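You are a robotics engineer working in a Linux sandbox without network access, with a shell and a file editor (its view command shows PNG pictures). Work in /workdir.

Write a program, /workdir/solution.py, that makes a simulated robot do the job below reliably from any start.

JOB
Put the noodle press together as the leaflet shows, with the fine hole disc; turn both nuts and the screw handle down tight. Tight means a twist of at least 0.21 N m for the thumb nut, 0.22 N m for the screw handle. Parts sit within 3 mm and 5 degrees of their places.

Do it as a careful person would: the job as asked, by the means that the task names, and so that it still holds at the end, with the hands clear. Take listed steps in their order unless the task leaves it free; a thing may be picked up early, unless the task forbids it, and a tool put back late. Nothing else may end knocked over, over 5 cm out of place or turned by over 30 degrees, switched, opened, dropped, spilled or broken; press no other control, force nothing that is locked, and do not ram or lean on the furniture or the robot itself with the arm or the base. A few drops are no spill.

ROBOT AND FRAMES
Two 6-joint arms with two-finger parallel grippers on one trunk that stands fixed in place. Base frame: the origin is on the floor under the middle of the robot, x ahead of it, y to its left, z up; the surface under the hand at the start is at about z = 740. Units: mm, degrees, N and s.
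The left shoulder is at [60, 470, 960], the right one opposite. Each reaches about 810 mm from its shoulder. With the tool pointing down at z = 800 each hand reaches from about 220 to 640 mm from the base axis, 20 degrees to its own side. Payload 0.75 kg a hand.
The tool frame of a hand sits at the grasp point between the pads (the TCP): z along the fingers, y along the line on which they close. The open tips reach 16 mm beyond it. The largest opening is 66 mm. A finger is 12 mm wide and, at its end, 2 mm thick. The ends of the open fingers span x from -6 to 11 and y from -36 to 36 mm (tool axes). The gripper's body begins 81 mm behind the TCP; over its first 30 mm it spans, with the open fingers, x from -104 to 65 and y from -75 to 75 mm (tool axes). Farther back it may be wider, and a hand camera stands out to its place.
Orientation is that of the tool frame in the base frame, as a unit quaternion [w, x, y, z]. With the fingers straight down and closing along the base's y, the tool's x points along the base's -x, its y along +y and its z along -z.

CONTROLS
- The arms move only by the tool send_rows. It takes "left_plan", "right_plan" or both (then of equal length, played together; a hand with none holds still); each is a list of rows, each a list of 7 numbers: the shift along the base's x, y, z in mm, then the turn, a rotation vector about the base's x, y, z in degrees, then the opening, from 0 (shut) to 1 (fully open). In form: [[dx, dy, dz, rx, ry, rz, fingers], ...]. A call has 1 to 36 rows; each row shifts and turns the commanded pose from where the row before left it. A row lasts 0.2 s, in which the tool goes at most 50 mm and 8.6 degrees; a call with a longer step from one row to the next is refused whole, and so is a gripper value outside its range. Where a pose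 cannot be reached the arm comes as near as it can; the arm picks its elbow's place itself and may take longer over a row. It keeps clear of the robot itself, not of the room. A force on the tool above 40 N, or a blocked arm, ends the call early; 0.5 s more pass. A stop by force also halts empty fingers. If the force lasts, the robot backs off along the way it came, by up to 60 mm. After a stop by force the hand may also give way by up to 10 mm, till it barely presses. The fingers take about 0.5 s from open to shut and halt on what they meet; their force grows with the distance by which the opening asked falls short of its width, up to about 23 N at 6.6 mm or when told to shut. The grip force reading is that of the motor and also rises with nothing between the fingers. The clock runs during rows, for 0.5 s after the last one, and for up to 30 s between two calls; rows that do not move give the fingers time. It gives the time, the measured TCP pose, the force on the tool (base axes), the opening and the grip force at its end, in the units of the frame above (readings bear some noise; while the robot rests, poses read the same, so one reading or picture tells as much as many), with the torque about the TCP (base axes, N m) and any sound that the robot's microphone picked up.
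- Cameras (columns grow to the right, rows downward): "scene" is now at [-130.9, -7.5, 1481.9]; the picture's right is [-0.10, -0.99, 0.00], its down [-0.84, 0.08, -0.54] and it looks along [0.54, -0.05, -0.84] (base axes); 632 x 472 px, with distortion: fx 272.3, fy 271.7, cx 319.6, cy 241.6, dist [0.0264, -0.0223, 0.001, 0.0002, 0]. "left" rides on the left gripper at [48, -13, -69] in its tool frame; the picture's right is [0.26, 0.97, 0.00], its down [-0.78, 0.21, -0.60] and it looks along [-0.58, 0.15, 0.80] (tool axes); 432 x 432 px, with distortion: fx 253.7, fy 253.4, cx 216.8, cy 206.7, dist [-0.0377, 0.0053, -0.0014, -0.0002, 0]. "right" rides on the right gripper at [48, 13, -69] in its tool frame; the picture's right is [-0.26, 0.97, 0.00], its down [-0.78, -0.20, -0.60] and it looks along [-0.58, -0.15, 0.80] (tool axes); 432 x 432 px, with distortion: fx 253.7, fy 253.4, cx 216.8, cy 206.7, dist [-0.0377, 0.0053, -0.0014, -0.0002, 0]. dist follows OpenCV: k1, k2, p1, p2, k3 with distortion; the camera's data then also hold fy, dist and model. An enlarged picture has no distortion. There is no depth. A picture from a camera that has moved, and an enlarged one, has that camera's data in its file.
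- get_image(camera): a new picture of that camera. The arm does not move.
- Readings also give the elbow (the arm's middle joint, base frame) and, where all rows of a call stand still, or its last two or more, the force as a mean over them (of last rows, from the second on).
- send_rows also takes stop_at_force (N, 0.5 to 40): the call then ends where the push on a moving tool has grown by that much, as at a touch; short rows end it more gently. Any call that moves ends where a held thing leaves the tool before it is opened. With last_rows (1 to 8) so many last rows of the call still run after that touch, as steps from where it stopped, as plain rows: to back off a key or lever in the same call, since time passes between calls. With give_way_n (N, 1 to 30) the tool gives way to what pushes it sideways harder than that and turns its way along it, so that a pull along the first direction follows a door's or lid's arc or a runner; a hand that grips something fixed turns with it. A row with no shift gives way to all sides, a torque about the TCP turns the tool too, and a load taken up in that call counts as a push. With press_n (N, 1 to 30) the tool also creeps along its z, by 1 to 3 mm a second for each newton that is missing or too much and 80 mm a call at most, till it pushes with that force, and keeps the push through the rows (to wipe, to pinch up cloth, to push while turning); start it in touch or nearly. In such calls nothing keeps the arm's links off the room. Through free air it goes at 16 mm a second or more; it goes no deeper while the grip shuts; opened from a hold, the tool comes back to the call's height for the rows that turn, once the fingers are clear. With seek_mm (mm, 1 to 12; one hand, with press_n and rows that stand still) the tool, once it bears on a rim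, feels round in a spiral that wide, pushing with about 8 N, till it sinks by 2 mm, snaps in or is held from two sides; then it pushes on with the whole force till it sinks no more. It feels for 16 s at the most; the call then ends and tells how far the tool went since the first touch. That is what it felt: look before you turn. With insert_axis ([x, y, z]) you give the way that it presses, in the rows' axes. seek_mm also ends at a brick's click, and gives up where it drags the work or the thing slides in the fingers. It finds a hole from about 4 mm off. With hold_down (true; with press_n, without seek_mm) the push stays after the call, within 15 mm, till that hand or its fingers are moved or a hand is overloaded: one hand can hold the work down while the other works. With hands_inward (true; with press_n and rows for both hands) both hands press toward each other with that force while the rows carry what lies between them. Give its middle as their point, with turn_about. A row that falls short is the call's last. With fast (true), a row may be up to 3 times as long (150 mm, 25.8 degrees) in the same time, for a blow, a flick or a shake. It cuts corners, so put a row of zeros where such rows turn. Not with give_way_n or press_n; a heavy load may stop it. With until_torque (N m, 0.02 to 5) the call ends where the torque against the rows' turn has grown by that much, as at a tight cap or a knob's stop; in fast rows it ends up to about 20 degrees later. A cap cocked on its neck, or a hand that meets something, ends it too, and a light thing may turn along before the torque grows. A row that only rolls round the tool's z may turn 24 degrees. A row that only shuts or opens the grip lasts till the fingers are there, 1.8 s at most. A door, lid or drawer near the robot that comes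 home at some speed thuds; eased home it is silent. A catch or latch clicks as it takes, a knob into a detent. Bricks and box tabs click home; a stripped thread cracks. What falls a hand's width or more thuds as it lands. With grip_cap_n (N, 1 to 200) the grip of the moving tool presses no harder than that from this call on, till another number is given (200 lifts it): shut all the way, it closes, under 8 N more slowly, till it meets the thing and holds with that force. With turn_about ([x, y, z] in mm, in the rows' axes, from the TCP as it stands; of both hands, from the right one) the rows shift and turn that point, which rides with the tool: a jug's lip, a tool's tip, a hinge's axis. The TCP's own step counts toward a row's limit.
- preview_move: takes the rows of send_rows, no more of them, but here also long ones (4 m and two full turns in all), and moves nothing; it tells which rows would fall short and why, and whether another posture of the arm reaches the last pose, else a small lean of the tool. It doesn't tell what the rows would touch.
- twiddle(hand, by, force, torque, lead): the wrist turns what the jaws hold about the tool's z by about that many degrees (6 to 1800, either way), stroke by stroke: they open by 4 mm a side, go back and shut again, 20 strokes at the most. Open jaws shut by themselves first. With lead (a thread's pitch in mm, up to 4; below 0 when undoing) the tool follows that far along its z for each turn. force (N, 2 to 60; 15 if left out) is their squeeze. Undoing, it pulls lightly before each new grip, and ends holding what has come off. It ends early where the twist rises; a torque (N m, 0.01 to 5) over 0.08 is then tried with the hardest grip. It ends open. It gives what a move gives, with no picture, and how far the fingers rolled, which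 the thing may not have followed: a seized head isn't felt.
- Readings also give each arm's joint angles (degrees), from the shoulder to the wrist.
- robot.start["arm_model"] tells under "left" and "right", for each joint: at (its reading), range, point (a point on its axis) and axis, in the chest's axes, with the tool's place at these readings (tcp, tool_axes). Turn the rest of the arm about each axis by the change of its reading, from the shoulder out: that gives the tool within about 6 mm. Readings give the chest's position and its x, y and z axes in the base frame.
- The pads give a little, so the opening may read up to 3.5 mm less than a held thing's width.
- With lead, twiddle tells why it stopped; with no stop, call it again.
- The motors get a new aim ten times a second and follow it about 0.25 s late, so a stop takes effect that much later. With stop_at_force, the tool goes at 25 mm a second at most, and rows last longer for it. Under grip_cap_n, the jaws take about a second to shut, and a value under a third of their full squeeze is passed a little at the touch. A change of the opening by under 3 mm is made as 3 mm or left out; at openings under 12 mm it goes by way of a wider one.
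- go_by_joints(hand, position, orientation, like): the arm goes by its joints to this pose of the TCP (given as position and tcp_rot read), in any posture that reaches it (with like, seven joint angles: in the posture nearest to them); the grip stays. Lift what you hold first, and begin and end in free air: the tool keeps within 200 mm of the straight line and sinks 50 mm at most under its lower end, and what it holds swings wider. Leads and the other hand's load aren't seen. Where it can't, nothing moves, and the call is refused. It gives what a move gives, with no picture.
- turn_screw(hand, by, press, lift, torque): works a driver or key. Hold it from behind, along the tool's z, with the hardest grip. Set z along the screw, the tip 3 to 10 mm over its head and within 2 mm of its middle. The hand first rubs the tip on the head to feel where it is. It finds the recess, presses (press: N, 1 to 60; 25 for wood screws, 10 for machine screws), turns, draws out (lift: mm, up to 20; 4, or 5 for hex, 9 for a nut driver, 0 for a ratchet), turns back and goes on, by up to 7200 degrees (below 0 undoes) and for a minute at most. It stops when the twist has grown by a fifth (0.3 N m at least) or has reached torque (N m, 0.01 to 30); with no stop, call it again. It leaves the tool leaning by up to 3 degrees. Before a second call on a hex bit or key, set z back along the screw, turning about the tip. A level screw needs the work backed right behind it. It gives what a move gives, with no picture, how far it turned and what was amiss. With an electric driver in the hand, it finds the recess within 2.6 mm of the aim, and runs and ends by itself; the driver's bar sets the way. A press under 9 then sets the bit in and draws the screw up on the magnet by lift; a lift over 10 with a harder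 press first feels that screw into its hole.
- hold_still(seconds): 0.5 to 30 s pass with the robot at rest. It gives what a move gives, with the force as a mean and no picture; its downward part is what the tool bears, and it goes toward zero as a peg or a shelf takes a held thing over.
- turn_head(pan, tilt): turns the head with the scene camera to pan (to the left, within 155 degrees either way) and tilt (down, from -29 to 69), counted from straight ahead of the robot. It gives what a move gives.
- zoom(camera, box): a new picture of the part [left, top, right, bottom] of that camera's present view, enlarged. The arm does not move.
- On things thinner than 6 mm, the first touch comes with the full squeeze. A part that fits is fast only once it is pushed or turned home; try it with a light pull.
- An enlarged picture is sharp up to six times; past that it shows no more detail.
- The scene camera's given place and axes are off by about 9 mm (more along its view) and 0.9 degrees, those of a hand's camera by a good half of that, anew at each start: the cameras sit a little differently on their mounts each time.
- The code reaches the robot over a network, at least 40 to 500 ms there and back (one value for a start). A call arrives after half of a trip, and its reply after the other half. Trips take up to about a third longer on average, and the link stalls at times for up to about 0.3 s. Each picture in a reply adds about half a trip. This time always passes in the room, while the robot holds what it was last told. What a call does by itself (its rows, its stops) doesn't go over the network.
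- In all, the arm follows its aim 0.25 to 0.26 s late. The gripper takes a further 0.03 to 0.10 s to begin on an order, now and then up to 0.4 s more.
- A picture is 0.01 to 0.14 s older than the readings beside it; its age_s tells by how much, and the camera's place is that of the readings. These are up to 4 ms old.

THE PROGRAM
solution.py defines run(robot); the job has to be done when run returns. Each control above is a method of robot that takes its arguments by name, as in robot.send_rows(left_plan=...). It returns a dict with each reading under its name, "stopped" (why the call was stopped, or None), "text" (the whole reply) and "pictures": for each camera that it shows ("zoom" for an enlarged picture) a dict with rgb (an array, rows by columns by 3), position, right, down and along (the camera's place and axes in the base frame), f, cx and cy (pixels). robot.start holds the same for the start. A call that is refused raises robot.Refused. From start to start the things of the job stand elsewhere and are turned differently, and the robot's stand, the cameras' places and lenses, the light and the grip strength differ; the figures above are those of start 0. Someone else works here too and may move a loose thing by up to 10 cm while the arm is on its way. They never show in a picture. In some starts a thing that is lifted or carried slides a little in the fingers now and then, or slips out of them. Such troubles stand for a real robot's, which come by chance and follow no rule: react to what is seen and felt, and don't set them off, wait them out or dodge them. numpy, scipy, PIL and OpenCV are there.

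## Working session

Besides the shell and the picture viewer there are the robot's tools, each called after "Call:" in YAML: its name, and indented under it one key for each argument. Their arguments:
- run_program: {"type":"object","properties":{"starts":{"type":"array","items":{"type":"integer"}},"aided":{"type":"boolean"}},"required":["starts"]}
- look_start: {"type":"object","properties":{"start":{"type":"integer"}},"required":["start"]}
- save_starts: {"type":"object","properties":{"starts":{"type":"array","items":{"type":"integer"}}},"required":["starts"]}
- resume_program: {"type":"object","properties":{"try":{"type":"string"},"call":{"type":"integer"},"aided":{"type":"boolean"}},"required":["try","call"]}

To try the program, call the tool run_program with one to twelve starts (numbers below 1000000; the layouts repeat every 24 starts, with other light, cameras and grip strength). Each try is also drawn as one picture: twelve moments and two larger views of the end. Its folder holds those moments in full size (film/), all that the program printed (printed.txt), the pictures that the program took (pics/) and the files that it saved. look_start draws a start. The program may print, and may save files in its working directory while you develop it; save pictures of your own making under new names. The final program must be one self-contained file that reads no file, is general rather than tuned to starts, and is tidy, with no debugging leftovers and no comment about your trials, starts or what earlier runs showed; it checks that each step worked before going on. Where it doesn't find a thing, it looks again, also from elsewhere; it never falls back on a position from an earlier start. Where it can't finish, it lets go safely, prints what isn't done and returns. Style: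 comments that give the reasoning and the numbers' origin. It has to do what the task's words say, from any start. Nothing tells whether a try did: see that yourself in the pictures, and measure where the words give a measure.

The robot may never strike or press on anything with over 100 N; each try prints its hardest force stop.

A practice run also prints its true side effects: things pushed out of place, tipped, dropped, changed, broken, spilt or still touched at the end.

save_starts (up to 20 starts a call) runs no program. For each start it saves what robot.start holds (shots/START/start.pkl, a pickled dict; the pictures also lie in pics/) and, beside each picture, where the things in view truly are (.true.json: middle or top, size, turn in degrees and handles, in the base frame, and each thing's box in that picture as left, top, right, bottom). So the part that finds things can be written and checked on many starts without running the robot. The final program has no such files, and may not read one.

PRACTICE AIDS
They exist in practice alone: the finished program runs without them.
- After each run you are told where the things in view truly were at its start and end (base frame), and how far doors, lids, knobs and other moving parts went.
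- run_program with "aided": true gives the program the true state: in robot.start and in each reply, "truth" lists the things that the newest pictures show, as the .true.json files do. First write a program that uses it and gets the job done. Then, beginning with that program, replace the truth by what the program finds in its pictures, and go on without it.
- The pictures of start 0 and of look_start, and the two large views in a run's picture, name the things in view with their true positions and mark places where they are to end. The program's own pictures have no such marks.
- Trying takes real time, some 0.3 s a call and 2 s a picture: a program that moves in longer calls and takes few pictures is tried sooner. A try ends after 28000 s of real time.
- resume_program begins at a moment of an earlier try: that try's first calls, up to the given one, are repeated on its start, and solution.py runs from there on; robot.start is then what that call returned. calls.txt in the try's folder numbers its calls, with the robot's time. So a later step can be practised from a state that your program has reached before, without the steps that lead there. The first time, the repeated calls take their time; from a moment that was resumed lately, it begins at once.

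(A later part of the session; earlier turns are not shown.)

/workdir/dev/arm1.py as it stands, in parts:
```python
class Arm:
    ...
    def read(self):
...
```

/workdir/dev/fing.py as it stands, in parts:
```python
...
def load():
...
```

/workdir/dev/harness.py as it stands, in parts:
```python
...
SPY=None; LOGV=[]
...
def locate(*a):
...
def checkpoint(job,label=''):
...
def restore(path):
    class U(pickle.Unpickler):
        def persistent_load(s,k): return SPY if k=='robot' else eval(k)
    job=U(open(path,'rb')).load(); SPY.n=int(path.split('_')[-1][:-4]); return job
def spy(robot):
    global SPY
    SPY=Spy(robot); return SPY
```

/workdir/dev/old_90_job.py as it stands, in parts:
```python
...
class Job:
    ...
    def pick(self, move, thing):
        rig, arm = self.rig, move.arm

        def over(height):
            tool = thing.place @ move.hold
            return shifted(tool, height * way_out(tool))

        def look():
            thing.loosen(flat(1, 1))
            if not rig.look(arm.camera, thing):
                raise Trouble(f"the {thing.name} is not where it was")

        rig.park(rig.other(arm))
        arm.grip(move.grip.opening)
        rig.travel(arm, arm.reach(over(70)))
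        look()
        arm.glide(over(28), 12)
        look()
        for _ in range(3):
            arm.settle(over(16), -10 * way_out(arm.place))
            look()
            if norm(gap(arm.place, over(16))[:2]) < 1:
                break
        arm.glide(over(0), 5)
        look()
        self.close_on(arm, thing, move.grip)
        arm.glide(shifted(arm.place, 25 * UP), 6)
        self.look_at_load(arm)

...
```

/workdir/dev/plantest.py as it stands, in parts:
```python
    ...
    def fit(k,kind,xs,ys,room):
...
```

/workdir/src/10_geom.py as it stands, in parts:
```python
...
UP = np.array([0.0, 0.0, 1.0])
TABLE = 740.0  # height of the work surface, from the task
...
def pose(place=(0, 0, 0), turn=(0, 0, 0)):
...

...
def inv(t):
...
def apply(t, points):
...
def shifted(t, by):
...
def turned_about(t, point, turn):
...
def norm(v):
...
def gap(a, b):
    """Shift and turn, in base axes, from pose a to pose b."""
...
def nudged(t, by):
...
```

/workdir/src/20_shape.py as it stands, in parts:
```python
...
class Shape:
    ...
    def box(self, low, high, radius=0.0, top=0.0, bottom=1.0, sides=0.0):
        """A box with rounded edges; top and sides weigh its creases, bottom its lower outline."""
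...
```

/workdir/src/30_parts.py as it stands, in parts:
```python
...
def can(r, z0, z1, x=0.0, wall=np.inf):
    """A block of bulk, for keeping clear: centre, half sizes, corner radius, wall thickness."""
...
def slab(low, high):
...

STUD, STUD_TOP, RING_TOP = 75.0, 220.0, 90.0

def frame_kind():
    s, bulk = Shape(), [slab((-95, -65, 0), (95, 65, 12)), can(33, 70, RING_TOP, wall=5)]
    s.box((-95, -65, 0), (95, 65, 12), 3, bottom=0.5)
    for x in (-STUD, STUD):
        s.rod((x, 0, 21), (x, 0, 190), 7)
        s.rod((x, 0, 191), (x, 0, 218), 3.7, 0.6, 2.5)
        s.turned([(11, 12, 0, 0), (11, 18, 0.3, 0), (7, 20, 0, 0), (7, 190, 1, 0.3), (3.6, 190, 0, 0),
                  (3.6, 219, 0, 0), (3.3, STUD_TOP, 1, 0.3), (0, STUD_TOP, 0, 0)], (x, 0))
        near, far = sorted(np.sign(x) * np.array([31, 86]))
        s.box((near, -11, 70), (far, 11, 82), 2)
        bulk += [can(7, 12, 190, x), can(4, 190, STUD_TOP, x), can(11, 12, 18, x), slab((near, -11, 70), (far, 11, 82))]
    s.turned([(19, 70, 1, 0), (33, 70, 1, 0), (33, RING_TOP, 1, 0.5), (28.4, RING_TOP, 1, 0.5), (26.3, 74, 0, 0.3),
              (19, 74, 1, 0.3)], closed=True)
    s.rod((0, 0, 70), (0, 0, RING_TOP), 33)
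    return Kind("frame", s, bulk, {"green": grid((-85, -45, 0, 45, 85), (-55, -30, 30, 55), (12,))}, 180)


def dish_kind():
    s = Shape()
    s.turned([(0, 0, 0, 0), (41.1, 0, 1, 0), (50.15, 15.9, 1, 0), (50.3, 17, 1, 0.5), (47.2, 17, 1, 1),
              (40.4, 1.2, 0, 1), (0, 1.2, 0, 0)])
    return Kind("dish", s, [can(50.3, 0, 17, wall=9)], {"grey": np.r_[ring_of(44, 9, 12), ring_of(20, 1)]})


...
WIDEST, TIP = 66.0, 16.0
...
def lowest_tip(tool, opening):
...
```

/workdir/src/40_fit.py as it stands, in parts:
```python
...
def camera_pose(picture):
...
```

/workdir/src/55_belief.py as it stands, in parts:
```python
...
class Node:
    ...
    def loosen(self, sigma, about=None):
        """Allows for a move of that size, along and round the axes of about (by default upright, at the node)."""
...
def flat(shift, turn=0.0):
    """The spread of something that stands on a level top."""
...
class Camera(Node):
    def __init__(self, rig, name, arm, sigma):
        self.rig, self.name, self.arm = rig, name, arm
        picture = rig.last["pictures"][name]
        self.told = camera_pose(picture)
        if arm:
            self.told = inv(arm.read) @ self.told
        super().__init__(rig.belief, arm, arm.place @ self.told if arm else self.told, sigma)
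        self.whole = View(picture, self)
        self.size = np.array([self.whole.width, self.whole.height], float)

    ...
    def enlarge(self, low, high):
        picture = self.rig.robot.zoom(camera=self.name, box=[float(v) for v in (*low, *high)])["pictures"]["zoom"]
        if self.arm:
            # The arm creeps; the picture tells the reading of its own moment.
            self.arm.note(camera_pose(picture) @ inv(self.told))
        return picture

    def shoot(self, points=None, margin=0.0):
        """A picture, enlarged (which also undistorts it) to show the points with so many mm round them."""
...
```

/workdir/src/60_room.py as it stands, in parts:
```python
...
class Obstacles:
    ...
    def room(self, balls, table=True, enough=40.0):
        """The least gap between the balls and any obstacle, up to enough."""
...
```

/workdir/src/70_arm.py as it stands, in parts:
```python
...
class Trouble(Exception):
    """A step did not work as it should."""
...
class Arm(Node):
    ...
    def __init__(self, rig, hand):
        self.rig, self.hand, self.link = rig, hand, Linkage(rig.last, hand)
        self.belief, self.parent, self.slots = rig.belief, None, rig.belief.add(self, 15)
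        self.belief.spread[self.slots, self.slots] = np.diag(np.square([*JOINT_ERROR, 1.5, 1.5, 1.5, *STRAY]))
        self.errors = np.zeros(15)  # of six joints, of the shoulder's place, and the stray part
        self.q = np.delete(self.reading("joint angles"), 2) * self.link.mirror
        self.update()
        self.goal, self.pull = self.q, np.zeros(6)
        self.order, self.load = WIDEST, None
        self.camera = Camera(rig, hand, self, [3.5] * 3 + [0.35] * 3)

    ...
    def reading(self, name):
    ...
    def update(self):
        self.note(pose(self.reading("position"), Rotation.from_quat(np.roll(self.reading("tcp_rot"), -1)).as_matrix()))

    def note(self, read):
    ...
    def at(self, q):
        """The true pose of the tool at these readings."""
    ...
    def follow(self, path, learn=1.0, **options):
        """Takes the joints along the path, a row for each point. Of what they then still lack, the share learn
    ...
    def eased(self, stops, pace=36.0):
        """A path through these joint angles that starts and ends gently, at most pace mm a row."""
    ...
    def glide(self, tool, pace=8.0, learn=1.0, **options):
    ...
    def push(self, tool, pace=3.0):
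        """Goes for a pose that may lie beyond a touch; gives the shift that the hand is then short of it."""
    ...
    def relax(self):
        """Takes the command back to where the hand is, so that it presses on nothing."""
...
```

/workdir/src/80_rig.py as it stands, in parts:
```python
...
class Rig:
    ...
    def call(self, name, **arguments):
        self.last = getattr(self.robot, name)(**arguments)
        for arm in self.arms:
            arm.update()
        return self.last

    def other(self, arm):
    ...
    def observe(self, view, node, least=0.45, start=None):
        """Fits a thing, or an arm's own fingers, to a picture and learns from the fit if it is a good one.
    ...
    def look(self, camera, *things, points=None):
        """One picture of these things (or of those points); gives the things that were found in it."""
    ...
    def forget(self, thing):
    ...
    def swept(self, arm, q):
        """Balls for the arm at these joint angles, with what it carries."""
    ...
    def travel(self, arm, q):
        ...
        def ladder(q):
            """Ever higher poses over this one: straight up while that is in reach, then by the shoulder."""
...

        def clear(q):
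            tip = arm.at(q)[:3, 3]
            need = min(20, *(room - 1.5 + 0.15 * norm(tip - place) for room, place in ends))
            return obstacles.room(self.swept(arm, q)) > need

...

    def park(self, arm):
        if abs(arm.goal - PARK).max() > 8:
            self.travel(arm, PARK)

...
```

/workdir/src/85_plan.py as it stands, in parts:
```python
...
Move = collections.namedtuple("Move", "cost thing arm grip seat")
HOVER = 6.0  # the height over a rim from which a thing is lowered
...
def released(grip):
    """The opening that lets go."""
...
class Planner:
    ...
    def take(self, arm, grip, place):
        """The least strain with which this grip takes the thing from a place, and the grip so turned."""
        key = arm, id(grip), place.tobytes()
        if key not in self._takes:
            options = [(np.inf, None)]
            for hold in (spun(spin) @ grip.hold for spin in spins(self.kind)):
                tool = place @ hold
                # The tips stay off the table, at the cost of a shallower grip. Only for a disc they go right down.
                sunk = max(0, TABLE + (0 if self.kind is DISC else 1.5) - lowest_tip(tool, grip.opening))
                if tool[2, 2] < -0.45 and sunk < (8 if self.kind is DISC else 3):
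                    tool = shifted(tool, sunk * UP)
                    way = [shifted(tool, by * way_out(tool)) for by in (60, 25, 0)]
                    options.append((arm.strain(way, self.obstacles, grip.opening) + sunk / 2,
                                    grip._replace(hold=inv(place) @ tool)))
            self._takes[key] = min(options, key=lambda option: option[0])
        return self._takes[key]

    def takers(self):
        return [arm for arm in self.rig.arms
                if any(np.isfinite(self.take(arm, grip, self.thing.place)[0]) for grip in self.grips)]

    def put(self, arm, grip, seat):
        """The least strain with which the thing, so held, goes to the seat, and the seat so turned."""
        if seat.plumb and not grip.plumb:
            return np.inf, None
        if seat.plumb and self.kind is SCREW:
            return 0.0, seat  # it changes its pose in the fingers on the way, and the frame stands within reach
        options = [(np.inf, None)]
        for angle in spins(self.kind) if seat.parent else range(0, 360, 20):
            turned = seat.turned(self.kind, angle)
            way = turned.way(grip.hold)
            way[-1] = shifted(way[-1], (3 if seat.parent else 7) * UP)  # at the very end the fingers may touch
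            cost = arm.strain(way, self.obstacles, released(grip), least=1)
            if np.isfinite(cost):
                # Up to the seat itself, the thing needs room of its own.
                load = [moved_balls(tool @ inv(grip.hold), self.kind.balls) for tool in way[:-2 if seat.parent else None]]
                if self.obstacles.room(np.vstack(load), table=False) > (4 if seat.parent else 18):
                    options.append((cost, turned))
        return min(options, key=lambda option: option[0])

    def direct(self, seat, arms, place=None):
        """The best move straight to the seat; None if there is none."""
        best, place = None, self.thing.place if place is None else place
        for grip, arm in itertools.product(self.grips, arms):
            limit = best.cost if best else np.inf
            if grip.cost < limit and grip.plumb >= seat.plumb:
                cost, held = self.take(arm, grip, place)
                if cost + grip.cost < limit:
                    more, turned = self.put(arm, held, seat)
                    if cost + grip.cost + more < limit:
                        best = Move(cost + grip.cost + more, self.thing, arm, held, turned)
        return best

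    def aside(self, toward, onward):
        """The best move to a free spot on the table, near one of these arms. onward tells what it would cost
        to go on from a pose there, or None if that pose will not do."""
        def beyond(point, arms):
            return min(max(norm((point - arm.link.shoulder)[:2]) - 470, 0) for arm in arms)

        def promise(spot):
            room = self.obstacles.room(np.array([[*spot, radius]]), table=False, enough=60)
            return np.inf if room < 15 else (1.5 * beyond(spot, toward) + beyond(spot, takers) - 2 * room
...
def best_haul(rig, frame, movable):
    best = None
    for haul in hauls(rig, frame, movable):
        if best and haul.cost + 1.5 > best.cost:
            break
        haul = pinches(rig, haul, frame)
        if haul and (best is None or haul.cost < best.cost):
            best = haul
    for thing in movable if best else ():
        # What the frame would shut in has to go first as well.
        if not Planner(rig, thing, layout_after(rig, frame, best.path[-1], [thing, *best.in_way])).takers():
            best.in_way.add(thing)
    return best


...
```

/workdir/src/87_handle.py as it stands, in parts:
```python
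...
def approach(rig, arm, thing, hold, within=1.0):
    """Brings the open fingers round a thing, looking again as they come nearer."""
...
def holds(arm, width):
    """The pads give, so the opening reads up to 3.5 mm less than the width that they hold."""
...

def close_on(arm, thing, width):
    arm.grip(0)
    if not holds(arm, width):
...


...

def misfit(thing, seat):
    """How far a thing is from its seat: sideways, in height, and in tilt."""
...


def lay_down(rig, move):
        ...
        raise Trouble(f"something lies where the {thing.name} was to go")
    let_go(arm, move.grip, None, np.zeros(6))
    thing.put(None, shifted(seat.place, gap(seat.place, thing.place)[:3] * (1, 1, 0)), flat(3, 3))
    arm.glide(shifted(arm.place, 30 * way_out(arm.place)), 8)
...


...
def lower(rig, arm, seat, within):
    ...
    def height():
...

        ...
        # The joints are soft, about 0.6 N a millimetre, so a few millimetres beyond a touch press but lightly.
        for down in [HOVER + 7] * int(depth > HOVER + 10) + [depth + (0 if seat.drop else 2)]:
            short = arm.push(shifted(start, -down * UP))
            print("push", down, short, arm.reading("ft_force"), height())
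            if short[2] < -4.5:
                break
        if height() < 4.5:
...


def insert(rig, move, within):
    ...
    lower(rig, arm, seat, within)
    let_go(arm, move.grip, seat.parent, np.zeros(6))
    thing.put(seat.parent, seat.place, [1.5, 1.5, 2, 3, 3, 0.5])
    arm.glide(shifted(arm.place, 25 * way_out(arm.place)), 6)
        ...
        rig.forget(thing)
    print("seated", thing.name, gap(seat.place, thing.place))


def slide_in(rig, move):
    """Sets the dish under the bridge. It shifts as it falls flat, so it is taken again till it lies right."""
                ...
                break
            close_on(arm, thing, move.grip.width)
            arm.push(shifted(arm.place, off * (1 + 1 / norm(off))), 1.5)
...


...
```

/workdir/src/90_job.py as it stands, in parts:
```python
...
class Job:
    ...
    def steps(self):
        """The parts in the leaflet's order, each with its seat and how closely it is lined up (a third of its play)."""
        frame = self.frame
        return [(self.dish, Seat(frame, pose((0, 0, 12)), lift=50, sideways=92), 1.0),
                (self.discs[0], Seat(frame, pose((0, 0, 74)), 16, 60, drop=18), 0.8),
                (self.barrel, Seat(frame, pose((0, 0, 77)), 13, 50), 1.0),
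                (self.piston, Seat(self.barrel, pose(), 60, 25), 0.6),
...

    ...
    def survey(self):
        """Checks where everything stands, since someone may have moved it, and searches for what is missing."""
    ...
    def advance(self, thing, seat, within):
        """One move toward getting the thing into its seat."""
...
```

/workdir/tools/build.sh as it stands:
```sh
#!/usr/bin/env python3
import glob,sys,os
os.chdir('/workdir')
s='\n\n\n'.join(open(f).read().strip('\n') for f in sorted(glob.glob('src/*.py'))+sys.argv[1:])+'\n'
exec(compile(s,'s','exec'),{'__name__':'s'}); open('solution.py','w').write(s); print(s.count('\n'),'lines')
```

```bash
cd /workdir && python3 - <<'EOF'
p='src/80_rig.py'; s=open(p).read()
a=s.index('        def clear(q):'); b=s.index('    def park')
s=s[:a]+'''        def clear(q, margin):
            tip = arm.at(q)[:3, 3]
            need = min(margin, *(room - 1.5 + margin * norm(tip - place) / 130 for room, place in ends))
            return obstacles.room(self.swept(arm, q)) > need

        obstacles = self.obstacles(arm)
        ends = [(obstacles.room(self.swept(arm, end)), arm.at(end)[:3, 3]) for end in (arm.goal, q)]
        up, down = ladder(arm.goal), ladder(q)
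        for margin in (20, 10, 4):
            for first, last in sorted(itertools.product(range(7), repeat=2), key=sum):
                stops = up[:first + 1] + down[last::-1]
                if all(clear(point, margin) for point in arm.eased(stops, 14)):
                    arm.follow(arm.eased(stops, margin + 8 if arm.load else margin + 18))
                    return
        raise Trouble(f"there is no free way for the {arm.hand} hand")

'''+s[b:]
open(p,'w').write(s)
p='dev/harness.py'; s=open(p).read()
s+='''
_enlarge=Camera.enlarge
def enlarge(self,*a):
    r0=self.arm.read if self.arm else None; p=_enlarge(self,*a)
    if self.arm and norm(gap(r0,self.arm.read)[:3])>.3: print('    crept',gap(r0,self.arm.read))
    return p
Camera.enlarge=enlarge
def truth(*names):
    for t in SPY.__dict__.get('now',[]):
        if any(n in t['name'] for n in names): print('    TRUTH',{k:v for k,v in t.items() if k!='box'})
def guarded(job,f):
    try: f()
    except Exception:
        checkpoint(job,'CRASH'); raise
np.set_printoptions(precision=1,suppress=True,linewidth=200)
'''
open(p,'w').write(s)
p='src/30_parts.py'; s=open(p).read()
s=s.replace("s.box((-95, -65, 0), (95, 65, 12), 3, bottom=0.5)","s.box((-95, -65, -1), (95, 65, BASE_TOP), 5.5, bottom=0.5)")
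s=s.replace("STUD, STUD_TOP, RING_TOP = 75.0, 220.0, 90.0","BASE_TOP, RING_TOP, STUD_TOP, STUD = 14.0, 90.0, 220.0, 75.0")
s=s.replace("[slab((-95, -65, 0), (95, 65, 12)), can(33","[slab((-95, -65, 0), (95, 65, BASE_TOP)), can(33")
s=s.replace("(-55, -30, 30, 55), (12,))","(-55, -30, 30, 55), [BASE_TOP])")
s=s.replace("(41.1, 0, 1, 0), (50.15, 15.9, 1, 0), (50.3, 17, 1, 0.5), (47.2, 17, 1, 1),","(41.4, 0, 1, 0), (50.35, 16.1, 1, 0), (50.5, 17, 1, 0.5), (47.35, 17, 1, 1),").replace("(40.4, 1.2, 0, 1)","(40.6, 1.2, 0, 1)")
open(p,'w').write(s)
p='src/90_job.py'; s=open(p).read()
s=s.replace("pose((0, 0, 12)), lift=50","pose((0, 0, BASE_TOP)), lift=50")
open(p,'w').write(s)
p='src/87_handle.py'; s=open(p).read()
s=s.replace('''    print("seated", thing.name, gap(seat.place, thing.place))


def slide_in''','''    print("seated", thing.name, gap(seat.place, thing.place)); truth(thing.name)


def slide_in''')
s=s.replace('''    print("seated", thing.name, gap(seat.place, thing.place))


def drag''','''    print("seated", thing.name, gap(seat.place, thing.place)); truth(thing.name)


def drag''')
open(p,'w').write(s)
EOF
cat > dev/expI.py <<'EOF'
def run(robot):
    spy(robot); job=restore('/workdir/runs/025_start0/ck_109.pkl'); rig=job.rig
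    rig.call('hold_still',seconds=0.5)
    def go():
      for k in range(1,5):
        thing,seat,within=job.steps()[k]
        for _ in range(4):
            job.advance(thing,seat,within); truth('dish')
            job.survey(); checkpoint(job,thing.name)
            if thing in job.done: break
    guarded(job,go)
EOF
tools/build.sh dev/harness.py dev/expI.py; tail -3 runs/025_start0/calls.txt; grep -n "" runs/025_start0/calls.txt | sed -n 105,112p | cut -c1-150
```

```text
2152 lines
145 185.6 s send_rows
146 185.7 s zoom
147 185.9 s zoom
105:105 130.8 s zoom
106:106 130.9 s zoom
107:107 131.1 s zoom
108:108 131.2 s zoom
109:109 131.3 s zoom
110:110 135.0 s send_rows
111:111 138.2 s send_rows
112:112 138.3 s zoom
```

Call:
resume_program:
  try: "025_start0"
  call: 109
  aided: true

```text
start 0: the program crashed; ended at 329 s after 155 calls; force stops 0; side effects: none; picture: runs/026_start0/film.png
truly, at the start (base frame, mm): press frame middle [466.0, -44.0, 850.0], turned -123.0 degrees; catch dish middle [427.0, 390.0, 748.0], turned -143.0 degrees; fine hole disc middle [300.0, 240.0, 753.0], turned -90.0 degrees; press barrel middle [298.0, 62.0, 770.0], turned 52.0 degrees; press piston middle [324.0, -210.0, 777.0], turned 111.0 degrees; cross bar middle [456.0, -425.0, 751.0], turned -172.0 degrees; thumb nut middle [421.0, -228.0, 748.0], turned 3.0 degrees; thumb nut middle [317.0, -88.0, 748.0], turned -164.0 degrees; screw handle middle [289.0, -315.0, 752.0], turned 161.0 degrees; star disc middle [300.0, 140.0, 753.0], turned -90.0 degrees
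truly, at the end (base frame, mm): press frame middle [466.0, -44.0, 850.0], turned -123.0 degrees; catch dish middle [464.0, -44.0, 762.0], turned -23.0 degrees; fine hole disc middle [466.0, -44.0, 816.0], turned 101.0 degrees; press barrel middle [466.0, -45.0, 848.0], turned 32.0 degrees; press piston middle [466.0, -46.0, 855.0], turned 111.0 degrees; cross bar middle [456.0, -425.0, 751.0], turned -172.0 degrees; thumb nut middle [421.0, -228.0, 748.0], turned 3.0 degrees; thumb nut middle [358.0, -105.0, 748.0], turned -26.0 degrees; screw handle middle [289.0, -315.0, 752.0], turned 161.0 degrees; star disc middle [300.0, 140.0, 753.0], turned -90.0 degrees; noodle press leaflet middle [743.0, -51.0, 873.0], turned -91.0 degrees
7] tilt 0.0/0
    [248] scene sees nut     ok sc 0.84 n 46 sur 0.0 d [ 0.  0.  0.  0. -0.  0.] err [1.9 0.6 1.7] tilt 0.0/0
== checkpoint 248 piston t=295 cpu=10
HAUL right -75.0 15 [-99.8 -92.7   0.    0.   -0.  -15.5] ['nut']
    crept [-0.2 -0.2  0.5  0.1 -0.1 -0. ]
    [251] right sees nut     ok sc 0.65 n 172 sur 0.3 d [ 0.8  0.4  0.1 -0.  -0.  -0. ] err [ 1.2 -0.1  1.7] tilt 0.0/0
    crept [-0.3 -0.4  0.6  0.1 -0.1 -0.1]
    [253] right sees nut     ok sc 0.61 n 174 sur 0.2 d [ 0.1 -0.2 -0.1 -0.1 -0.1  0. ] err [ 1.2 -0.2  1.7] tilt 0.1/0
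    settle right in 4: [-0.3  0.3  0.7 -0.1  0.1  0. ]
    crept [ 0.1 -0.1  0.5  0.2 -0.1 -0.1]
    [258] right sees nut     ok sc 0.64 n 174 sur 0.3 d [ 0.4  0.1 -0.1 -0.1 -0.1 -1.5] err [ 1.5 -0.2  1.7] tilt 0.1/0
    crept [-0.3 -0.1  0.2  0.1 -0.1 -0.1]
    [263] right sees nut     ok sc 0.61 n 139 sur 0.6 d [ 0.7  0.5 -0.6 -0.4 -0.2 -0. ] err [1.9 0.8 1. ] tilt 0.6/0
  !! stop at call 264 send_rows stopped in row 6 (right hand): the held thing left the tool; the commanded pose is now the measured one
== checkpoint 264 CRASH t=329 cpu=19
Traceback (most recent call last):
  File "solution.py", line 2152, in run
    guarded(job,go)
    ~~~~~~~^^^^^^^^
  File "solution.py", line 2136, in guarded
    try: f()
         ~^^
  File "solution.py", line 2149, in go
    job.advance(thing,seat,within); truth('dish')
    ~~~~~~~~~~~^^^^^^^^^^^^^^^^^^^
  File "solution.py", line 2052, in advance
    self.haul()
    ~~~~~~~~~^^
  File "solution.py", line 2036, in haul
    self.shift(move)
    ~~~~~~~~~~^^^^^^
  File "solution.py", line 2024, in shift
    lay_down(self.rig, move)
    ~~~~~~~~^^^^^^^^^^^^^^^^
  File "solution.py", line 1790, in lay_down
    rig.travel(arm, arm.reach(seat.way(inv(thing.local))[0]))
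    ~~~~~~~~~~^^^^^^^^^^^^^^^^^^^^^^^^^^^^^^^^^^^^^^^^^^^^^^^
  File "solution.py", line 1361, in travel
    arm.follow(arm.eased(stops, margin + 8 if arm.load else margin + 18))
    ~~~~~~~~~~^^^^^^^^^^^^^^^^^^^^^^^^^^^^^^^^^^^^^^^^^^^^^^^^^^^^^^^^^^^
  File "solution.py", line 1084, in follow
    stopped = self._send(rows + [np.zeros(6)], **options)
  File "solution.py", line 1052, in _send
    raise Trouble("a thing slipped out of the fingers")
<run_path>.Trouble: a thing slipped out of the fingers
```

```bash
cd /workdir && cut -c1-330 runs/026_start0/printed.txt | grep -v "scene sees" | sed -n 1,135p | cut -c1-260
```

```text
MOVE disc left cost 5.7 [467.5 -43.8 814. ] tilt 30.011687160180465
    crept [ 0.5 -0.   0.   0.  -0.  -0. ]
    [113] left sees disc    ok sc 0.90 n 163 sur 2.6 d [ 1.7  2.4 -1.1  0.2 -0.2 -2.8] err [-0.3 -0.1  0.5] tilt 0.0/0
    crept [ 0.4  0.2 -0.3  0.1 -0.1 -0.1]
    [115] left sees disc    ok sc 0.90 n 163 sur 0.7 d [ 0.3  0.3 -0.9  0.1 -0.1  2. ] err [-0.2  0.2  0.5] tilt 0.1/0
    settle left in 2: [-0.1  0.  -0.2 -0.1 -0.1  0.1]
    crept [ 0.3 -0.2 -0.1  0.   0.   0. ]
    [118] left sees disc    ok sc 0.87 n 163 sur 0.2 d [ 0.  -0.1  0.2  0.1 -0.1 -0.1] err [-0.2  0.1  0.5] tilt 0.1/0
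    [123] left sees disc    ok sc 0.91 n 142 sur 0.3 d [ 0.   0.5  0.   0.4 -0.7 -0.3] err [-0.7  0.   0.1] tilt 1.3/0
    crept [-0.2 -0.7  0.2  0.   0.  -0. ]
    [125] left sees disc    ok sc 0.58 n 144 sur 0.2 d [-0.   0.1  0.4 -0.3 -0.1 -0. ] err [ 0.2 -1.6 -1.1] tilt 0.3/1
    [126] left sees frame   ok sc 0.84 n 186 sur 0.9 d [-1.6 -0.5  0.2  0.1  0.3 -0. ] err [1.6 0.3 0. ] tilt 0.1/0
    crept [-0.5 -0.8 -0.1 -0.  -0.1 -0. ]
    [128] left sees frame   ok sc 0.81 n 286 sur 0.3 d [-0.3 -0.2  0.1  0.1 -0.   0.1] err [1.6 0.1 0. ] tilt 0.0/0
    settle left in 5: [ 0.  -0.  -1.1  0.1  0.2  0.2]
    crept [-0.2 -0.4 -0.1  0.1 -0.   0. ]
    [134] left sees frame   ok sc 0.76 n 259 sur 1.3 d [ 0.   0.1  0.6  0.1  0.1 -0.1] err [1.6 0.1 0. ] tilt 0.1/0
    [134] left sees disc    ok sc 0.89 n 144 sur 1.9 d [-0.1  0.1  0.7  0.1 -0.2  0. ] err [ 1.1 -0.2 -1.3] tilt 0.5/1
lined [[-0.5 -0.3  1.2]]
push 5.11625264372401 [-1.9 -0.4 -3.6] [0.4, 0.8, 8.3] 3.580525072983505
    crept [-0.5 -1.  -0.  -0.  -0.  -0. ]
    [139] left sees frame   ok sc 0.85 n 385 sur 0.4 d [-0.4 -0.4 -0.3 -0.  -0.   0.1] err [ 1.4 -0.2  0. ] tilt 0.0/0
    [140] left sees disc    ok sc 1.00 n 163 sur 1.0 d [-0.3 -0.3 -2.  -0.1 -0.3  0. ] err [ 1.  -0.5 -2.2] tilt 0.3/0
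seated disc [-0.3 -0.3 -1.8 -0.1 -0.3 -0. ]
    TRUTH {'name': 'fine hole disc', 'centre': [466.0, -44.0, 816.0], 'size': [51.0, 51.0, 3.0], 'yaw': 101.0, 'tilt': 0, 'foot_top_z': [815.0, 818.0]}
    TRUTH {'name': 'star disc', 'centre': [300.0, 140.0, 753.0], 'size': [49.0, 49.0, 3.0], 'yaw': -90.0, 'tilt': 0, 'foot_top_z': [752.0, 755.0]}
    TRUTH {'name': 'catch dish', 'centre': [464.0, -44.0, 762.0], 'size': [99.0, 102.0, 17.0], 'yaw': -23.0, 'tilt': 0, 'foot_top_z': [754.0, 771.0]}
== checkpoint 153 disc t=183 cpu=3
MOVE barrel right cost 2.1 [467.7 -43.9 817. ] tilt 10.004588102716903
    crept [ 0.1 -0.4  0.3  0.1 -0.  -0. ]
    [155] right sees barrel  ok sc 0.82 n 305 sur 2.8 d [ 0.3 -0.7  3.5  0.1 -0.1 -0.1] err [0.5 0.4 0. ] tilt 0.0/0
    crept [-0.2 -0.7  0.2  0.2 -0.1 -0.1]
    [157] right sees barrel  ok sc 0.77 n 296 sur 0.0 d [-0.1 -0.1  0.  -0.  -0.   0. ] err [0.4 0.4 0. ] tilt 0.1/0
    settle right in 2: [-0.3  0.1 -0.   0.3 -0.3  0.2]
    crept [ 0.  -0.4  0.3  0.1 -0.1 -0. ]
    [160] right sees barrel  ok sc 0.72 n 291 sur 0.2 d [ 0.2  0.3 -0.2 -0.  -0.   0. ] err [0.5 0.6 0. ] tilt 0.1/0
    crept [-0.  -0.4  0.6  0.1 -0.2 -0. ]
    [165] right sees barrel  ok sc 0.77 n 267 sur 0.4 d [ 0.7  0.1 -0.5  0.1  0.1  0. ] err [ 0.8 -0.1 -0.1] tilt 0.1/0
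    crept [ 0.1 -0.5  0.2  0.1 -0.1 -0.1]
    [167] right sees barrel  ok sc 0.75 n 267 sur 0.1 d [-0.1  0.1 -0.   0.1  0.1  0. ] err [ 1.8  1.1 -0.2] tilt 0.2/0
    [168] right sees frame   ok sc 0.90 n 311 sur 2.0 d [-0.3  0.8 -1.6  0.1  0.4 -0. ] err [ 2.6  0.8 -0.1] tilt 0.1/0
    crept [-0.2 -0.6 -0.   0.  -0.1 -0. ]
    [170] right sees frame   ok sc 0.87 n 323 sur 0.4 d [ 0.1  0.4 -0.2 -0.   0.1  0. ] err [ 2.9  1.1 -0.1] tilt 0.1/0
    settle right in 2: [-0.3 -0.1  0.3 -0.1 -0.1 -0.2]
    crept [-0.1 -0.3  0.5  0.1 -0.  -0. ]
    [173] right sees frame   ok sc 0.85 n 264 sur 0.5 d [ 0.   0.2  0.4 -0.  -0.  -0. ] err [ 2.9  1.2 -0.1] tilt 0.1/0
    [173] right sees barrel  ok sc 0.74 n 268 sur 0.0 d [-0.  -0.  -0.  -0.   0.1 -0. ] err [1.  0.8 1. ] tilt 0.3/0
lined [[ 0.  -0.3 -0. ]]
push 13.0 [ 0.2  0.3 -0.1] [0.5, 1.5, 1.2] 6.073782208924172
push 20.9947995126563 [ 0.1  0.1 -3. ] [-0.4, 2.4, 8.2] 0.996092443144903
    crept [-0.2 -0.2  0.2  0.1 -0.2 -0.2]
    [179] right sees frame   ok sc 0.86 n 375 sur 0.4 d [-0.1 -0.1 -0.5 -0.   0.1 -0. ] err [ 2.9  1.1 -0.1] tilt 0.1/0
    [180] right sees barrel  ok sc 0.68 n 300 sur 1.6 d [-0.1 -0.6  2.5  0.1 -0.4 -0. ] err [1.7 0.5 1.2] tilt 0.2/0
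seated barrel [-0.  -0.6  2.2  0.1 -0.4 -0. ]
    TRUTH {'name': 'press barrel', 'centre': [467.0, -44.0, 848.0], 'size': [50.0, 50.0, 60.0], 'yaw': 29.0, 'tilt': 0, 'foot_top_z': [818.0, 878.0]}
    TRUTH {'name': 'catch dish', 'centre': [464.0, -44.0, 762.0], 'size': [99.0, 102.0, 17.0], 'yaw': -23.0, 'tilt': 0, 'foot_top_z': [754.0, 771.0]}
== checkpoint 193 barrel t=225 cpu=6
MOVE piston right cost 3.7 [468.7 -43.6 819.2] tilt 20.00537392653061
    crept [-0.4 -0.3  0.2  0.1 -0.   0. ]
    [196] right sees piston  ok sc 0.56 n 338 sur 1.6 d [ 2.3  1.8  0.   0.1 -0.3  1. ] err [ 2.9 -0.  -5.5] tilt 0.1/0
    crept [-0.2 -0.   0.3  0.1 -0.1 -0.1]
    [198] right sees piston  ok sc 0.70 n 341 sur 1.3 d [ 0.1  0.3  0.5  0.1 -0.2 -3.4] err [ 2.7  0.  -5.5] tilt 0.2/0
    settle right in 5: [ 0.4 -0.1  0.1  0.2  0.2  0.1]
    crept [-0.  -0.1  0.4  0.2  0.   0. ]
    [204] right sees piston  ok sc 0.71 n 338 sur 0.6 d [ 0.5  0.2 -0.   0.1 -0.2  0.1] err [ 2.9  0.1 -5.5] tilt 0.3/0
    crept [-0.1 -0.1  0.3  0.1 -0.2 -0. ]
    [209] right sees piston  ok sc 0.66 n 300 sur 0.1 d [ 0.6  0.1 -0.1  0.  -0.3 -0. ] err [ 2.2  0.  -5.9] tilt 0.9/0
    crept [-0.2 -0.4  0.3  0.1 -0.1  0. ]
    [211] right sees piston  ok sc 0.70 n 317 sur 0.2 d [-0.2 -0.1  0.5  0.1 -0.1 -0. ] err [ 2.   0.2 -5.6] tilt 0.4/1
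    [212] right sees frame   ok sc 0.90 n 245 sur 0.6 d [-0.9 -0.3 -0.4 -0.   0.3 -0.1] err [ 2.7  0.7 -0.1] tilt 0.1/0
    crept [-0.1 -0.4 -0.   0.1 -0.1 -0.1]
    [214] right sees frame   ok sc 0.89 n 254 sur 0.1 d [-0.1  0.2 -0.1 -0.   0.1 -0. ] err [ 2.8  0.9 -0.1] tilt 0.2/0
    settle right in 5: [ 0.3 -0.  -1.  -0.3  0.3  0. ]
    crept [-0.  -0.4  0.2  0.1 -0.1 -0. ]
    [220] right sees barrel  ok sc 0.86 n 151 sur 1.4 d [-0.1 -0.4  1.2 -0.1  0.1 -0. ] err [1.5 0.2 1.5] tilt 0.1/0
    [220] right sees piston  ok sc 0.67 n 317 sur 0.1 d [-0.  -0.1  0.  -0.  -0.  -0. ] err [ 2.3  0.3 -5.7] tilt 0.8/1
lined [[0.1 0.3 0.3]]
push 13.0 [-2.   0.4 -5.3] [8.5, 9.1, 0.2] 58.64643291941138
    settle right in 3: [-0.4  0.2 -0.7 -0.2 -0.   0.1]
    crept [-0.2 -0.5  0.2  0.1 -0.2 -0.1]
    [226] right sees barrel  ok sc 0.88 n 153 sur 0.4 d [-0.4 -0.1  0.4  0.   0.1 -0. ] err [1.5 0.2 1.6] tilt 0.1/0
    [226] right sees piston  ok sc 0.68 n 317 sur 0.0 d [-0.  -0.   0.1 -0.  -0.  -0. ] err [ 2.   0.8 -5.3] tilt 0.4/1
lined [[ 0.6 -0.2  0.6]]
    settle right in 1: [-0.1 -0.5 -0.3 -0.1 -0.1 -0.1]
    crept [-0.5 -0.3 -0.2  0.1 -0.1 -0. ]
    [228] right sees barrel  ok sc 0.84 n 149 sur 1.2 d [-0.5  0.1 -0.1  0.   0.  -0. ] err [1.5 0.2 1.6] tilt 0.1/0
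    [228] right sees piston  ok sc 0.67 n 317 sur 0.0 d [-0. -0.  0.  0. -0. -0.] err [ 1.3  0.4 -5.7] tilt 0.2/1
lined [[-0.1  0.3  0.2]]
push 13.0 [-0.5  1.7  1. ] [2.1, 3.2, 2.1] 52.17608120864543
push 68.21425887993121 [ 0.4  1.3 -1.4] [0.4, 0.6, 1.9] -0.6134990619128757
    crept [-0.2  0.1  0.3  0.1 -0.1 -0.1]
    [234] right sees frame   ok sc 0.91 n 220 sur 0.3 d [ 0.3  0.4 -0.5 -0.   0.  -0. ] err [ 2.9  1.1 -0.1] tilt 0.2/0
    [235] right sees piston  ok sc 0.81 n 181 sur 0.9 d [-0.3 -1.1 -1.1  0.5 -0.9  0. ] err [ 1.8  1.  -4.9] tilt 1.1/0
seated piston [-0.3 -1.1 -0.9  0.5 -0.9  0. ]
    TRUTH {'name': 'press piston', 'centre': [466.0, -46.0, 855.0], 'size': [42.0, 42.0, 75.0], 'yaw': 111.0, 'tilt': 0, 'foot_top_z': [818.0, 893.0]}
    TRUTH {'name': 'catch dish', 'centre': [464.0, -44.0, 762.0], 'size': [99.0, 102.0, 17.0], 'yaw': -23.0, 'tilt': 0, 'foot_top_z': [754.0, 771.0]}
== checkpoint 248 piston t=295 cpu=10
HAUL right -75.0 15 [-99.8 -92.7   0.    0.   -0.  -15.5] ['nut']
    crept [-0.2 -0.2  0.5  0.1 -0.1 -0. ]
    [251] right sees nut     ok sc 0.65 n 172 sur 0.3 d [ 0.8  0.4  0.1 -0.  -0.  -0. ] err [ 1.2 -0.1  1.7] tilt 0.0/0
    crept [-0.3 -0.4  0.6  0.1 -0.1 -0.1]
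    [253] right sees nut     ok sc 0.61 n 174 sur 0.2 d [ 0.1 -0.2 -0.1 -0.1 -0.1  0. ] err [ 1.2 -0.2  1.7] tilt 0.1/0
    settle right in 4: [-0.3  0.3  0.7 -0.1  0.1  0. ]
    crept [ 0.1 -0.1  0.5  0.2 -0.1 -0.1]
    [258] right sees nut     ok sc 0.64 n 174 sur 0.3 d [ 0.4  0.1 -0.1 -0.1 -0.1 -1.5] err [ 1.5 -0.2  1.7] tilt 0.1/0
    crept [-0.3 -0.1  0.2  0.1 -0.1 -0.1]
    [263] right sees nut     ok sc 0.61 n 139 sur 0.6 d [ 0.7  0.5 -0.6 -0.4 -0.2 -0. ] err [1.9 0.8 1. ] tilt 0.6/0
  !! stop at call 264 send_rows stopped in row 6 (right hand): the held thing left the tool; the commanded pose is now the measured one
== checkpoint 264 CRASH t=329 cpu=19
Traceback (most recent call last):
  File "solution.py", line 2152, in run
    guarded(job,go)
    ~~~~~~~^^^^^^^^
  File "solution.py", line 2136, in guarded
    try: f()
         ~^^
  File "solution.py", line 2149, in go
    job.advance(thing,seat,within); truth('dish')
    ~~~~~~~~~~~^^^^^^^^^^^^^^^^^^^
  File "solution.py", line 2052, in advance
    self.haul()
    ~~~~~~~~~^^
  File "solution.py", line 2036, in haul
    self.shift(move)
    ~~~~~~~~~~^^^^^^
  File "solution.py", line 2024, in shift
    lay_down(self.rig, move)
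    ~~~~~~~~^^^^^^^^^^^^^^^^
  File "solution.py", line 1790, in lay_down
    rig.travel(arm, arm.reach(seat.way(inv(thing.local))[0]))
    ~~~~~~~~~~^^^^^^^^^^^^^^^^^^^^^^^^^^^^^^^^^^^^^^^^^^^^^^^
```

```bash
cd /workdir && python3 - <<'EOF'
def sub(p,*pairs):
    s=open(p).read()
    for a,b in zip(pairs[::2],pairs[1::2]):
        assert a in s,(p,a); s=s.replace(a,b)
    open(p,'w').write(s)
open('dev/sub.py','w').write('''def sub(p,*pairs):
    p='/workdir/'+p; s=open(p).read()
    for a,b in zip(pairs[::2],pairs[1::2]):
        assert a in s,(p,a); s=s.replace(a,b)
    open(p,'w').write(s)
def between(p,a,b,new):
    p='/workdir/'+p; s=open(p).read(); i=s.index(a); j=s.index(b,i) if b else len(s); open(p,'w').write(s[:i]+new+s[j:])
''')
exec(open('dev/sub.py').read())
sub('src/55_belief.py','''            # The arm creeps; the picture tells the reading of its own moment.
            self.arm.note(camera_pose(picture) @ inv(self.told))''','''            # The arm creeps, and the picture tells the reading of its own moment, more finely than a call does.
            # The mount that ties the two is the mean over all pictures.
            self.count += 1
            self.told = nudged(self.told, gap(self.told, inv(self.arm.called) @ camera_pose(picture)) / self.count)
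            self.arm.note(camera_pose(picture) @ inv(self.told))''',
'self.told = camera_pose(picture)\n','self.told, self.count = camera_pose(picture), 1\n')
sub('src/70_arm.py','''        self.note(pose(self.reading("position"), Rotation.from_quat(np.roll(self.reading("tcp_rot"), -1)).as_matrix()))''',
'''        self.called = pose(self.reading("position"), Rotation.from_quat(np.roll(self.reading("tcp_rot"), -1)).as_matrix())
        self.note(self.called)''',
'self.order, self.load = WIDEST, None','self.order, self.load, self.held = WIDEST, None, None  # the opening asked for; what it carries, and by which grip',
'''                    raise Trouble("a thing slipped out of the fingers")''','''                    self.rig.forget(self.load)
                    raise Trouble("a thing slipped out of the fingers")''')
sub('src/30_parts.py','(26.3, 74, 0, 0.3),\n              (19, 74, 1, 0.3)]','(26.3, LEDGE, 0, 0.3),\n              (19, LEDGE, 1, 0.3)]',
'BASE_TOP, RING_TOP, STUD_TOP, STUD = 14.0, 90.0, 220.0, 75.0','BASE_TOP, LEDGE, RING_TOP, STUD_TOP, STUD = 14.0, 75.0, 90.0, 220.0, 75.0')
sub('src/90_job.py','pose((0, 0, 74)), 16, 60, drop=18','pose((0, 0, LEDGE)), 15, 60, drop=17','pose((0, 0, 77)), 13, 50','pose((0, 0, LEDGE + 3)), 12, 50')
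# planner: a thing that is already held
between('src/85_plan.py','    def takers(self):','    def put(','''    def options(self, arms, place=None):
        """Cost, hand and grip for each way to take the thing: from a place, or as it is now."""
        holder = self.thing.parent
        if place is None and holder in self.rig.arms:
            return [(0.0, holder, holder.held._replace(hold=inv(self.thing.local)))] * (holder in arms)
        place = self.thing.place if place is None else place
        takes = ((arm, *self.take(arm, grip, place)) for grip in self.grips for arm in arms)
        return ((cost + grip.cost, arm, grip) for arm, cost, grip in takes if grip)

    def takers(self):
        return [arm for arm in self.rig.arms if any(self.options([arm]))]

''')
between('src/85_plan.py','        best, place = None, self.thing.place if place is None else place','    def aside','''        best = None
        for cost, arm, grip in self.options(arms, place):
            if best and grip.cost > best.cost:
                break
            if not best or cost < best.cost:
                more, turned = self.put(arm, grip, seat)
                if turned and (not best or cost + more < best.cost):
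                    best = Move(cost + more, self.thing, arm, grip, turned)
        return best

''')
sub('src/85_plan.py','''            self._takes[key] = min(options, key=lambda option: option[0])''','''            self._takes[key] = min(options, key=lambda option: option[0])''')
between('src/87_handle.py','def close_on','def misfit','''def close_on(arm, thing, grip):
    arm.grip(0)
    if not holds(arm, grip.width):
        raise Trouble(f"the fingers missed the {thing.name}")
    # Closing draws the thing to the middle between the fingers.
    thing.put(arm, thing.place, [1, 1.5, 1, 2, 2, 1], arm.place)
    arm.load, arm.held = thing, grip


def look_at_load(rig, arm):
    """Finds how the thing lies in the fingers. It may have slid along the pads, or swung between them."""
    thing = arm.load
    if not holds(arm, arm.held.width):
        rig.forget(thing)
        raise Trouble(f"the {thing.name} is no longer in the fingers")
    for doubt in (1, 4):
        thing.loosen([doubt, 0.2, doubt, doubt / 2, 2 * doubt, doubt / 2], arm.place)
        if rig.look(arm.camera, thing):
            return
    view, pads = arm.camera.shoot(), apply(arm.place, (2, 0, 9))
    doubt, blockers = np.diag(np.square([4, 4, 4, 5, 5, 5])), rig.blockers(view, thing)
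    starts = [turned_about(thing.place, pads, angle * arm.place[:3, 1]) for angle in range(-90, 91, 10)]
    best = max((locate(view, thing.shape, start, doubt, blockers) for start in starts), key=lambda fit: fit.merit)
    if best.merit < 0.45:
        raise Trouble(f"the {thing.name} is not as it should be in the fingers")
    thing.put(arm, best.place, [3, 1, 3, 2, 4, 2], arm.place)
    rig.observe(view, thing, start=best.place)


def pick(rig, move):
    thing, arm, grip = move.thing, move.arm, move.grip
    if arm.load is thing:
        return
    rig.park(rig.other(arm))
    arm.grip(grip.opening)
    approach(rig, arm, thing, grip.hold)
    if lowest_tip(arm.place, grip.opening) < TABLE + 1:
        arm.push(shifted(arm.place, -2.5 * UP))
    close_on(arm, thing, grip)
    arm.relax()
    arm.glide(shifted(arm.place, 25 * UP), 6)
    look_at_load(rig, arm)


def let_go(arm, parent, place, sigma):
    """Opens the fingers; the thing is then taken to lie at that place."""
    arm.relax()
    arm.load.put(parent, place, sigma)
    arm.load = None
    arm.grip(released(arm.held))


''')
sub('src/87_handle.py','''    let_go(arm, move.grip, None, np.zeros(6))
    thing.put(None, shifted(seat.place, gap(seat.place, thing.place)[:3] * (1, 1, 0)), flat(3, 3))''','''    let_go(arm, None, shifted(seat.place, gap(seat.place, thing.place)[:3] * (1, 1, 0)), flat(3, 3))''',
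'''    let_go(arm, move.grip, seat.parent, np.zeros(6))
    thing.put(seat.parent, seat.place, [1.5, 1.5, 2, 3, 3, 0.5])''','''    let_go(arm, seat.parent, seat.place, [1.5, 1.5, 2, 3, 3, 0.5])''',
'''            let_go(arm, move.grip, seat.parent, np.zeros(6))
            thing.put(seat.parent, seat.place, flat(3, 0.5))''','''            let_go(arm, seat.parent, seat.place, flat(3, 0.5))''',
'close_on(arm, thing, move.grip.width)','close_on(arm, thing, move.grip)',
'''        for down in [HOVER + 7] * int(depth > HOVER + 10) + [depth + (0 if seat.drop else 2)]:
            short = arm.push(shifted(start, -down * UP))
            print("push", down, short, arm.reading("ft_force"), height())
            if short[2] < -4.5:
                break''','''        for down in [down for down in (HOVER + 7, HOVER + 12) if down < depth] + [depth + (0 if seat.drop else 2)]:
            short = arm.push(shifted(start, -down * UP))
            print("push", down, short, arm.reading("ft_force"), height())
            if short[2] < -9:
                break''')
sub('src/80_rig.py','''        for arm in self.arms:
            arm.load = None if arm.load is thing else arm.load''','''        for arm in self.arms:
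            if thing and arm.load is thing:
                thing.put(None, thing.place, np.zeros(6))
                arm.load = None''')
s=open('src/90_job.py').read()
s+='''
    def recover(self):
        """After a mishap: takes the push off the hands and opens those that hold nothing."""
        for arm in self.rig.arms:
            if arm.load and not holds(arm, arm.held.width):
                self.rig.forget(arm.load)
            if not arm.load and arm.order == 0:
                arm.grip(30)

    def step(self, index):
        for _ in range(10):
            thing, seat, within = self.steps()[index]
            try:
                self.survey()
                checkpoint(self, thing.name)
                if thing not in self.rig.things:
                    raise Trouble(f"the {thing.name} is not to be found")
                self.advance(thing, seat, within)
                if thing in self.done:
                    return
            except Trouble as trouble:
                print("Trouble:", trouble)
                self.recover()
        raise Trouble(f"the {thing.name} is not in its place")
'''
open('src/90_job.py','w').write(s)
sub('dev/harness.py',"SPY.n=int(path.split('_')[-1][:-4]); return job","""SPY.n=int(path.split('_')[-1][:-4])
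    for a in job.rig.arms: a.camera.__dict__.setdefault('count',1); a.__dict__.setdefault('held',None)
    job.rig.call('hold_still',seconds=0.5)
    return job""")
EOF
cat > dev/expI.py <<'EOF'
def run(robot):
    spy(robot); job=restore('/workdir/runs/026_start0/ck_248.pkl'); rig=job.rig
    def go():
        job.step(4); truth('bar','frame'); job.survey(); checkpoint(job,'bar on')
    guarded(job,go)
EOF
tools/build.sh dev/harness.py dev/expI.py; time python3 dev/plantest.py 0 1 2
```

```text
2197 lines
0 10s [] dish l4; disc l6; barrel r2; piston r4; HAUL right 140 turn -15 c6; nut>449,-315 r2; bar r1; nut r1; nut r2; screw r1
1 10s [] dish l4; disc l3; barrel l2; piston l3; HAUL left 220 turn 56 c11; bar>359,35 r7; bar l1; nut>324,0 r3; nut l2; nut>324,0 r3; nut l2; screw>462,374 l9; screw l1
2 17s [] dish l4; disc l4; barrel l5; piston l5; HAUL right 320 turn -32 c15; screw>543,-411 r2; bar r2; nut>374,0 l9; nut r3; nut r2; screw r1
real	0m36.500s
user	0m36.645s
sys	0m0.048s
```

Call:
resume_program:
  try: "026_start0"
  call: 248
  aided: true

```text
start 0: the program ran to its end; ended at 420 s after 118 calls; force stops 0; side effects: none; picture: runs/027_start0/film.png
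truly, at the start (base frame, mm): press frame middle [466.0, -44.0, 850.0], turned -123.0 degrees; catch dish middle [427.0, 390.0, 748.0], turned -143.0 degrees; fine hole disc middle [300.0, 240.0, 753.0], turned -90.0 degrees; press barrel middle [298.0, 62.0, 770.0], turned 52.0 degrees; press piston middle [324.0, -210.0, 777.0], turned 111.0 degrees; cross bar middle [456.0, -425.0, 751.0], turned -172.0 degrees; thumb nut middle [421.0, -228.0, 748.0], turned 3.0 degrees; thumb nut middle [317.0, -88.0, 748.0], turned -164.0 degrees; screw handle middle [289.0, -315.0, 752.0], turned 161.0 degrees; star disc middle [300.0, 140.0, 753.0], turned -90.0 degrees
truly, at the end (base frame, mm): press frame middle [368.0, -136.0, 850.0], turned -139.0 degrees; catch dish middle [369.0, -133.0, 762.0], turned -40.0 degrees; fine hole disc middle [369.0, -135.0, 816.0], turned 85.0 degrees; press barrel middle [369.0, -135.0, 848.0], turned 18.0 degrees; press piston middle [370.0, -135.0, 855.0], turned 97.0 degrees; cross bar middle [368.0, -136.0, 941.0], turned -139.0 degrees; thumb nut middle [421.0, -228.0, 748.0], turned 3.0 degrees; thumb nut middle [436.0, -316.0, 748.0], turned 175.0 degrees; screw handle middle [289.0, -315.0, 752.0], turned 161.0 degrees
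 0.1  0.2  0.   0.   0. ] err [ 3.3  0.5 -0. ] tilt 0.1/0
    [343] right sees bar     ok sc 0.86 n 319 sur 0.0 d [-0.  0.  0.  0.  0.  0.] err [4.2 0.7 5.7] tilt 0.1/0
lined [[ 1.  -0.2  0.6]
 [ 0.6  0.4  0.6]]
    settle right in 1: [-0.4 -0.2  0.8  0.2 -0.1 -0. ]
    [345] right sees frame   ok sc 0.93 n 132 sur 0.0 d [-0.1  0.  -0.   0.   0.  -0. ] err [ 3.3  0.5 -0. ] tilt 0.1/0
    [345] right sees bar     ok sc 0.87 n 319 sur 0.0 d [-0.  0.  0.  0.  0. -0.] err [4.  0.8 5.5] tilt 0.3/0
lined [[ 0.5  0.2 -0.4]
 [ 0.5  0.2 -0.8]]
push 13.0 [-0.2  0.1  0.4] [0.7, 1.2, -1.7] 22.027057392799748
push 18.0 [-0.5 -0.  -0.3] [0.1, 0.7, -2.0] 17.72480273710039
push 37.39941573130193 [ 0. -0. -1.] [0.9, 1.5, 8.1] -0.9759953754861499
    [352] right sees frame   ok sc 0.92 n 144 sur 0.2 d [ 0.  -0.  -0.6  0.   0.  -0. ] err [ 3.3  0.4 -0. ] tilt 0.1/0
    [353] right sees bar     ok sc 0.93 n 320 sur 0.2 d [ 0.4 -0.1 -0.4 -0.3  0.   0.1] err [3.9 0.4 5.8] tilt 0.3/0
seated bar [ 0.3 -0.1 -0.3 -0.3  0.   0.1]
    TRUTH {'name': 'press barrel', 'centre': [369.0, -135.0, 848.0], 'size': [50.0, 50.0, 60.0], 'yaw': 18.0, 'tilt': 0, 'foot_top_z': [818.0, 878.0]}
    TRUTH {'name': 'cross bar', 'centre': [368.0, -136.0, 941.0], 'size': [184.0, 30.0, 22.0], 'yaw': -139.0, 'tilt': 0, 'foot_top_z': [930.0, 952.0]}
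    TRUTH {'name': 'press frame', 'centre': [368.0, -136.0, 850.0], 'size': [190.0, 130.0, 220.0], 'yaw': -139.0, 'tilt': 0, 'foot_top_z': [740.0, 960.0]}
    TRUTH {'name': 'press barrel', 'centre': [369.0, -135.0, 848.0], 'size': [50.0, 50.0, 60.0], 'yaw': 18.0, 'tilt': 0, 'foot_top_z': [818.0, 878.0]}
    TRUTH {'name': 'cross bar', 'centre': [368.0, -136.0, 941.0], 'size': [184.0, 30.0, 22.0], 'yaw': -139.0, 'tilt': 0, 'foot_top_z': [930.0, 952.0]}
    [366] scene sees frame   ok sc 0.75 n 485 sur 0.1 d [-0.3  0.2  0.2 -0.   0.  -0.1] err [ 3.2  0.6 -0. ] tilt 0.1/0
    [366] scene sees screw   ok sc 0.67 n 138 sur 0.0 d [-0.  -0.1  0.1 -0.   0.  -0. ] err [ 2.9 -0.9 -0.5] tilt 93.0/93
    [366] scene sees block   ok sc 0.86 n 163 sur 0.3 d [-0.7  0.6  1.2  0.   0.  -0. ]
    [366] scene sees disc    ok sc 0.93 n 61 sur 0.1 d [ 0.3  0.1 -0.4  0.   0.   0.7] err [-68.1 275.4 -62.5] tilt 0.1/0
    [366] scene sees nut     ok sc 0.79 n 45 sur 0.0 d [-0.1  0.  -0.1  0.   0.  -0. ] err [3.5 0.4 1.7] tilt 0.0/0
    [366] scene sees nut     ok sc 0.87 n 24 sur 0.0 d [ 0.1 -0.  -0.   0.  -0.  -0. ] err [3.  1.1 1.7] tilt 0.0/0
== checkpoint 366 bar on t=418 cpu=16
```

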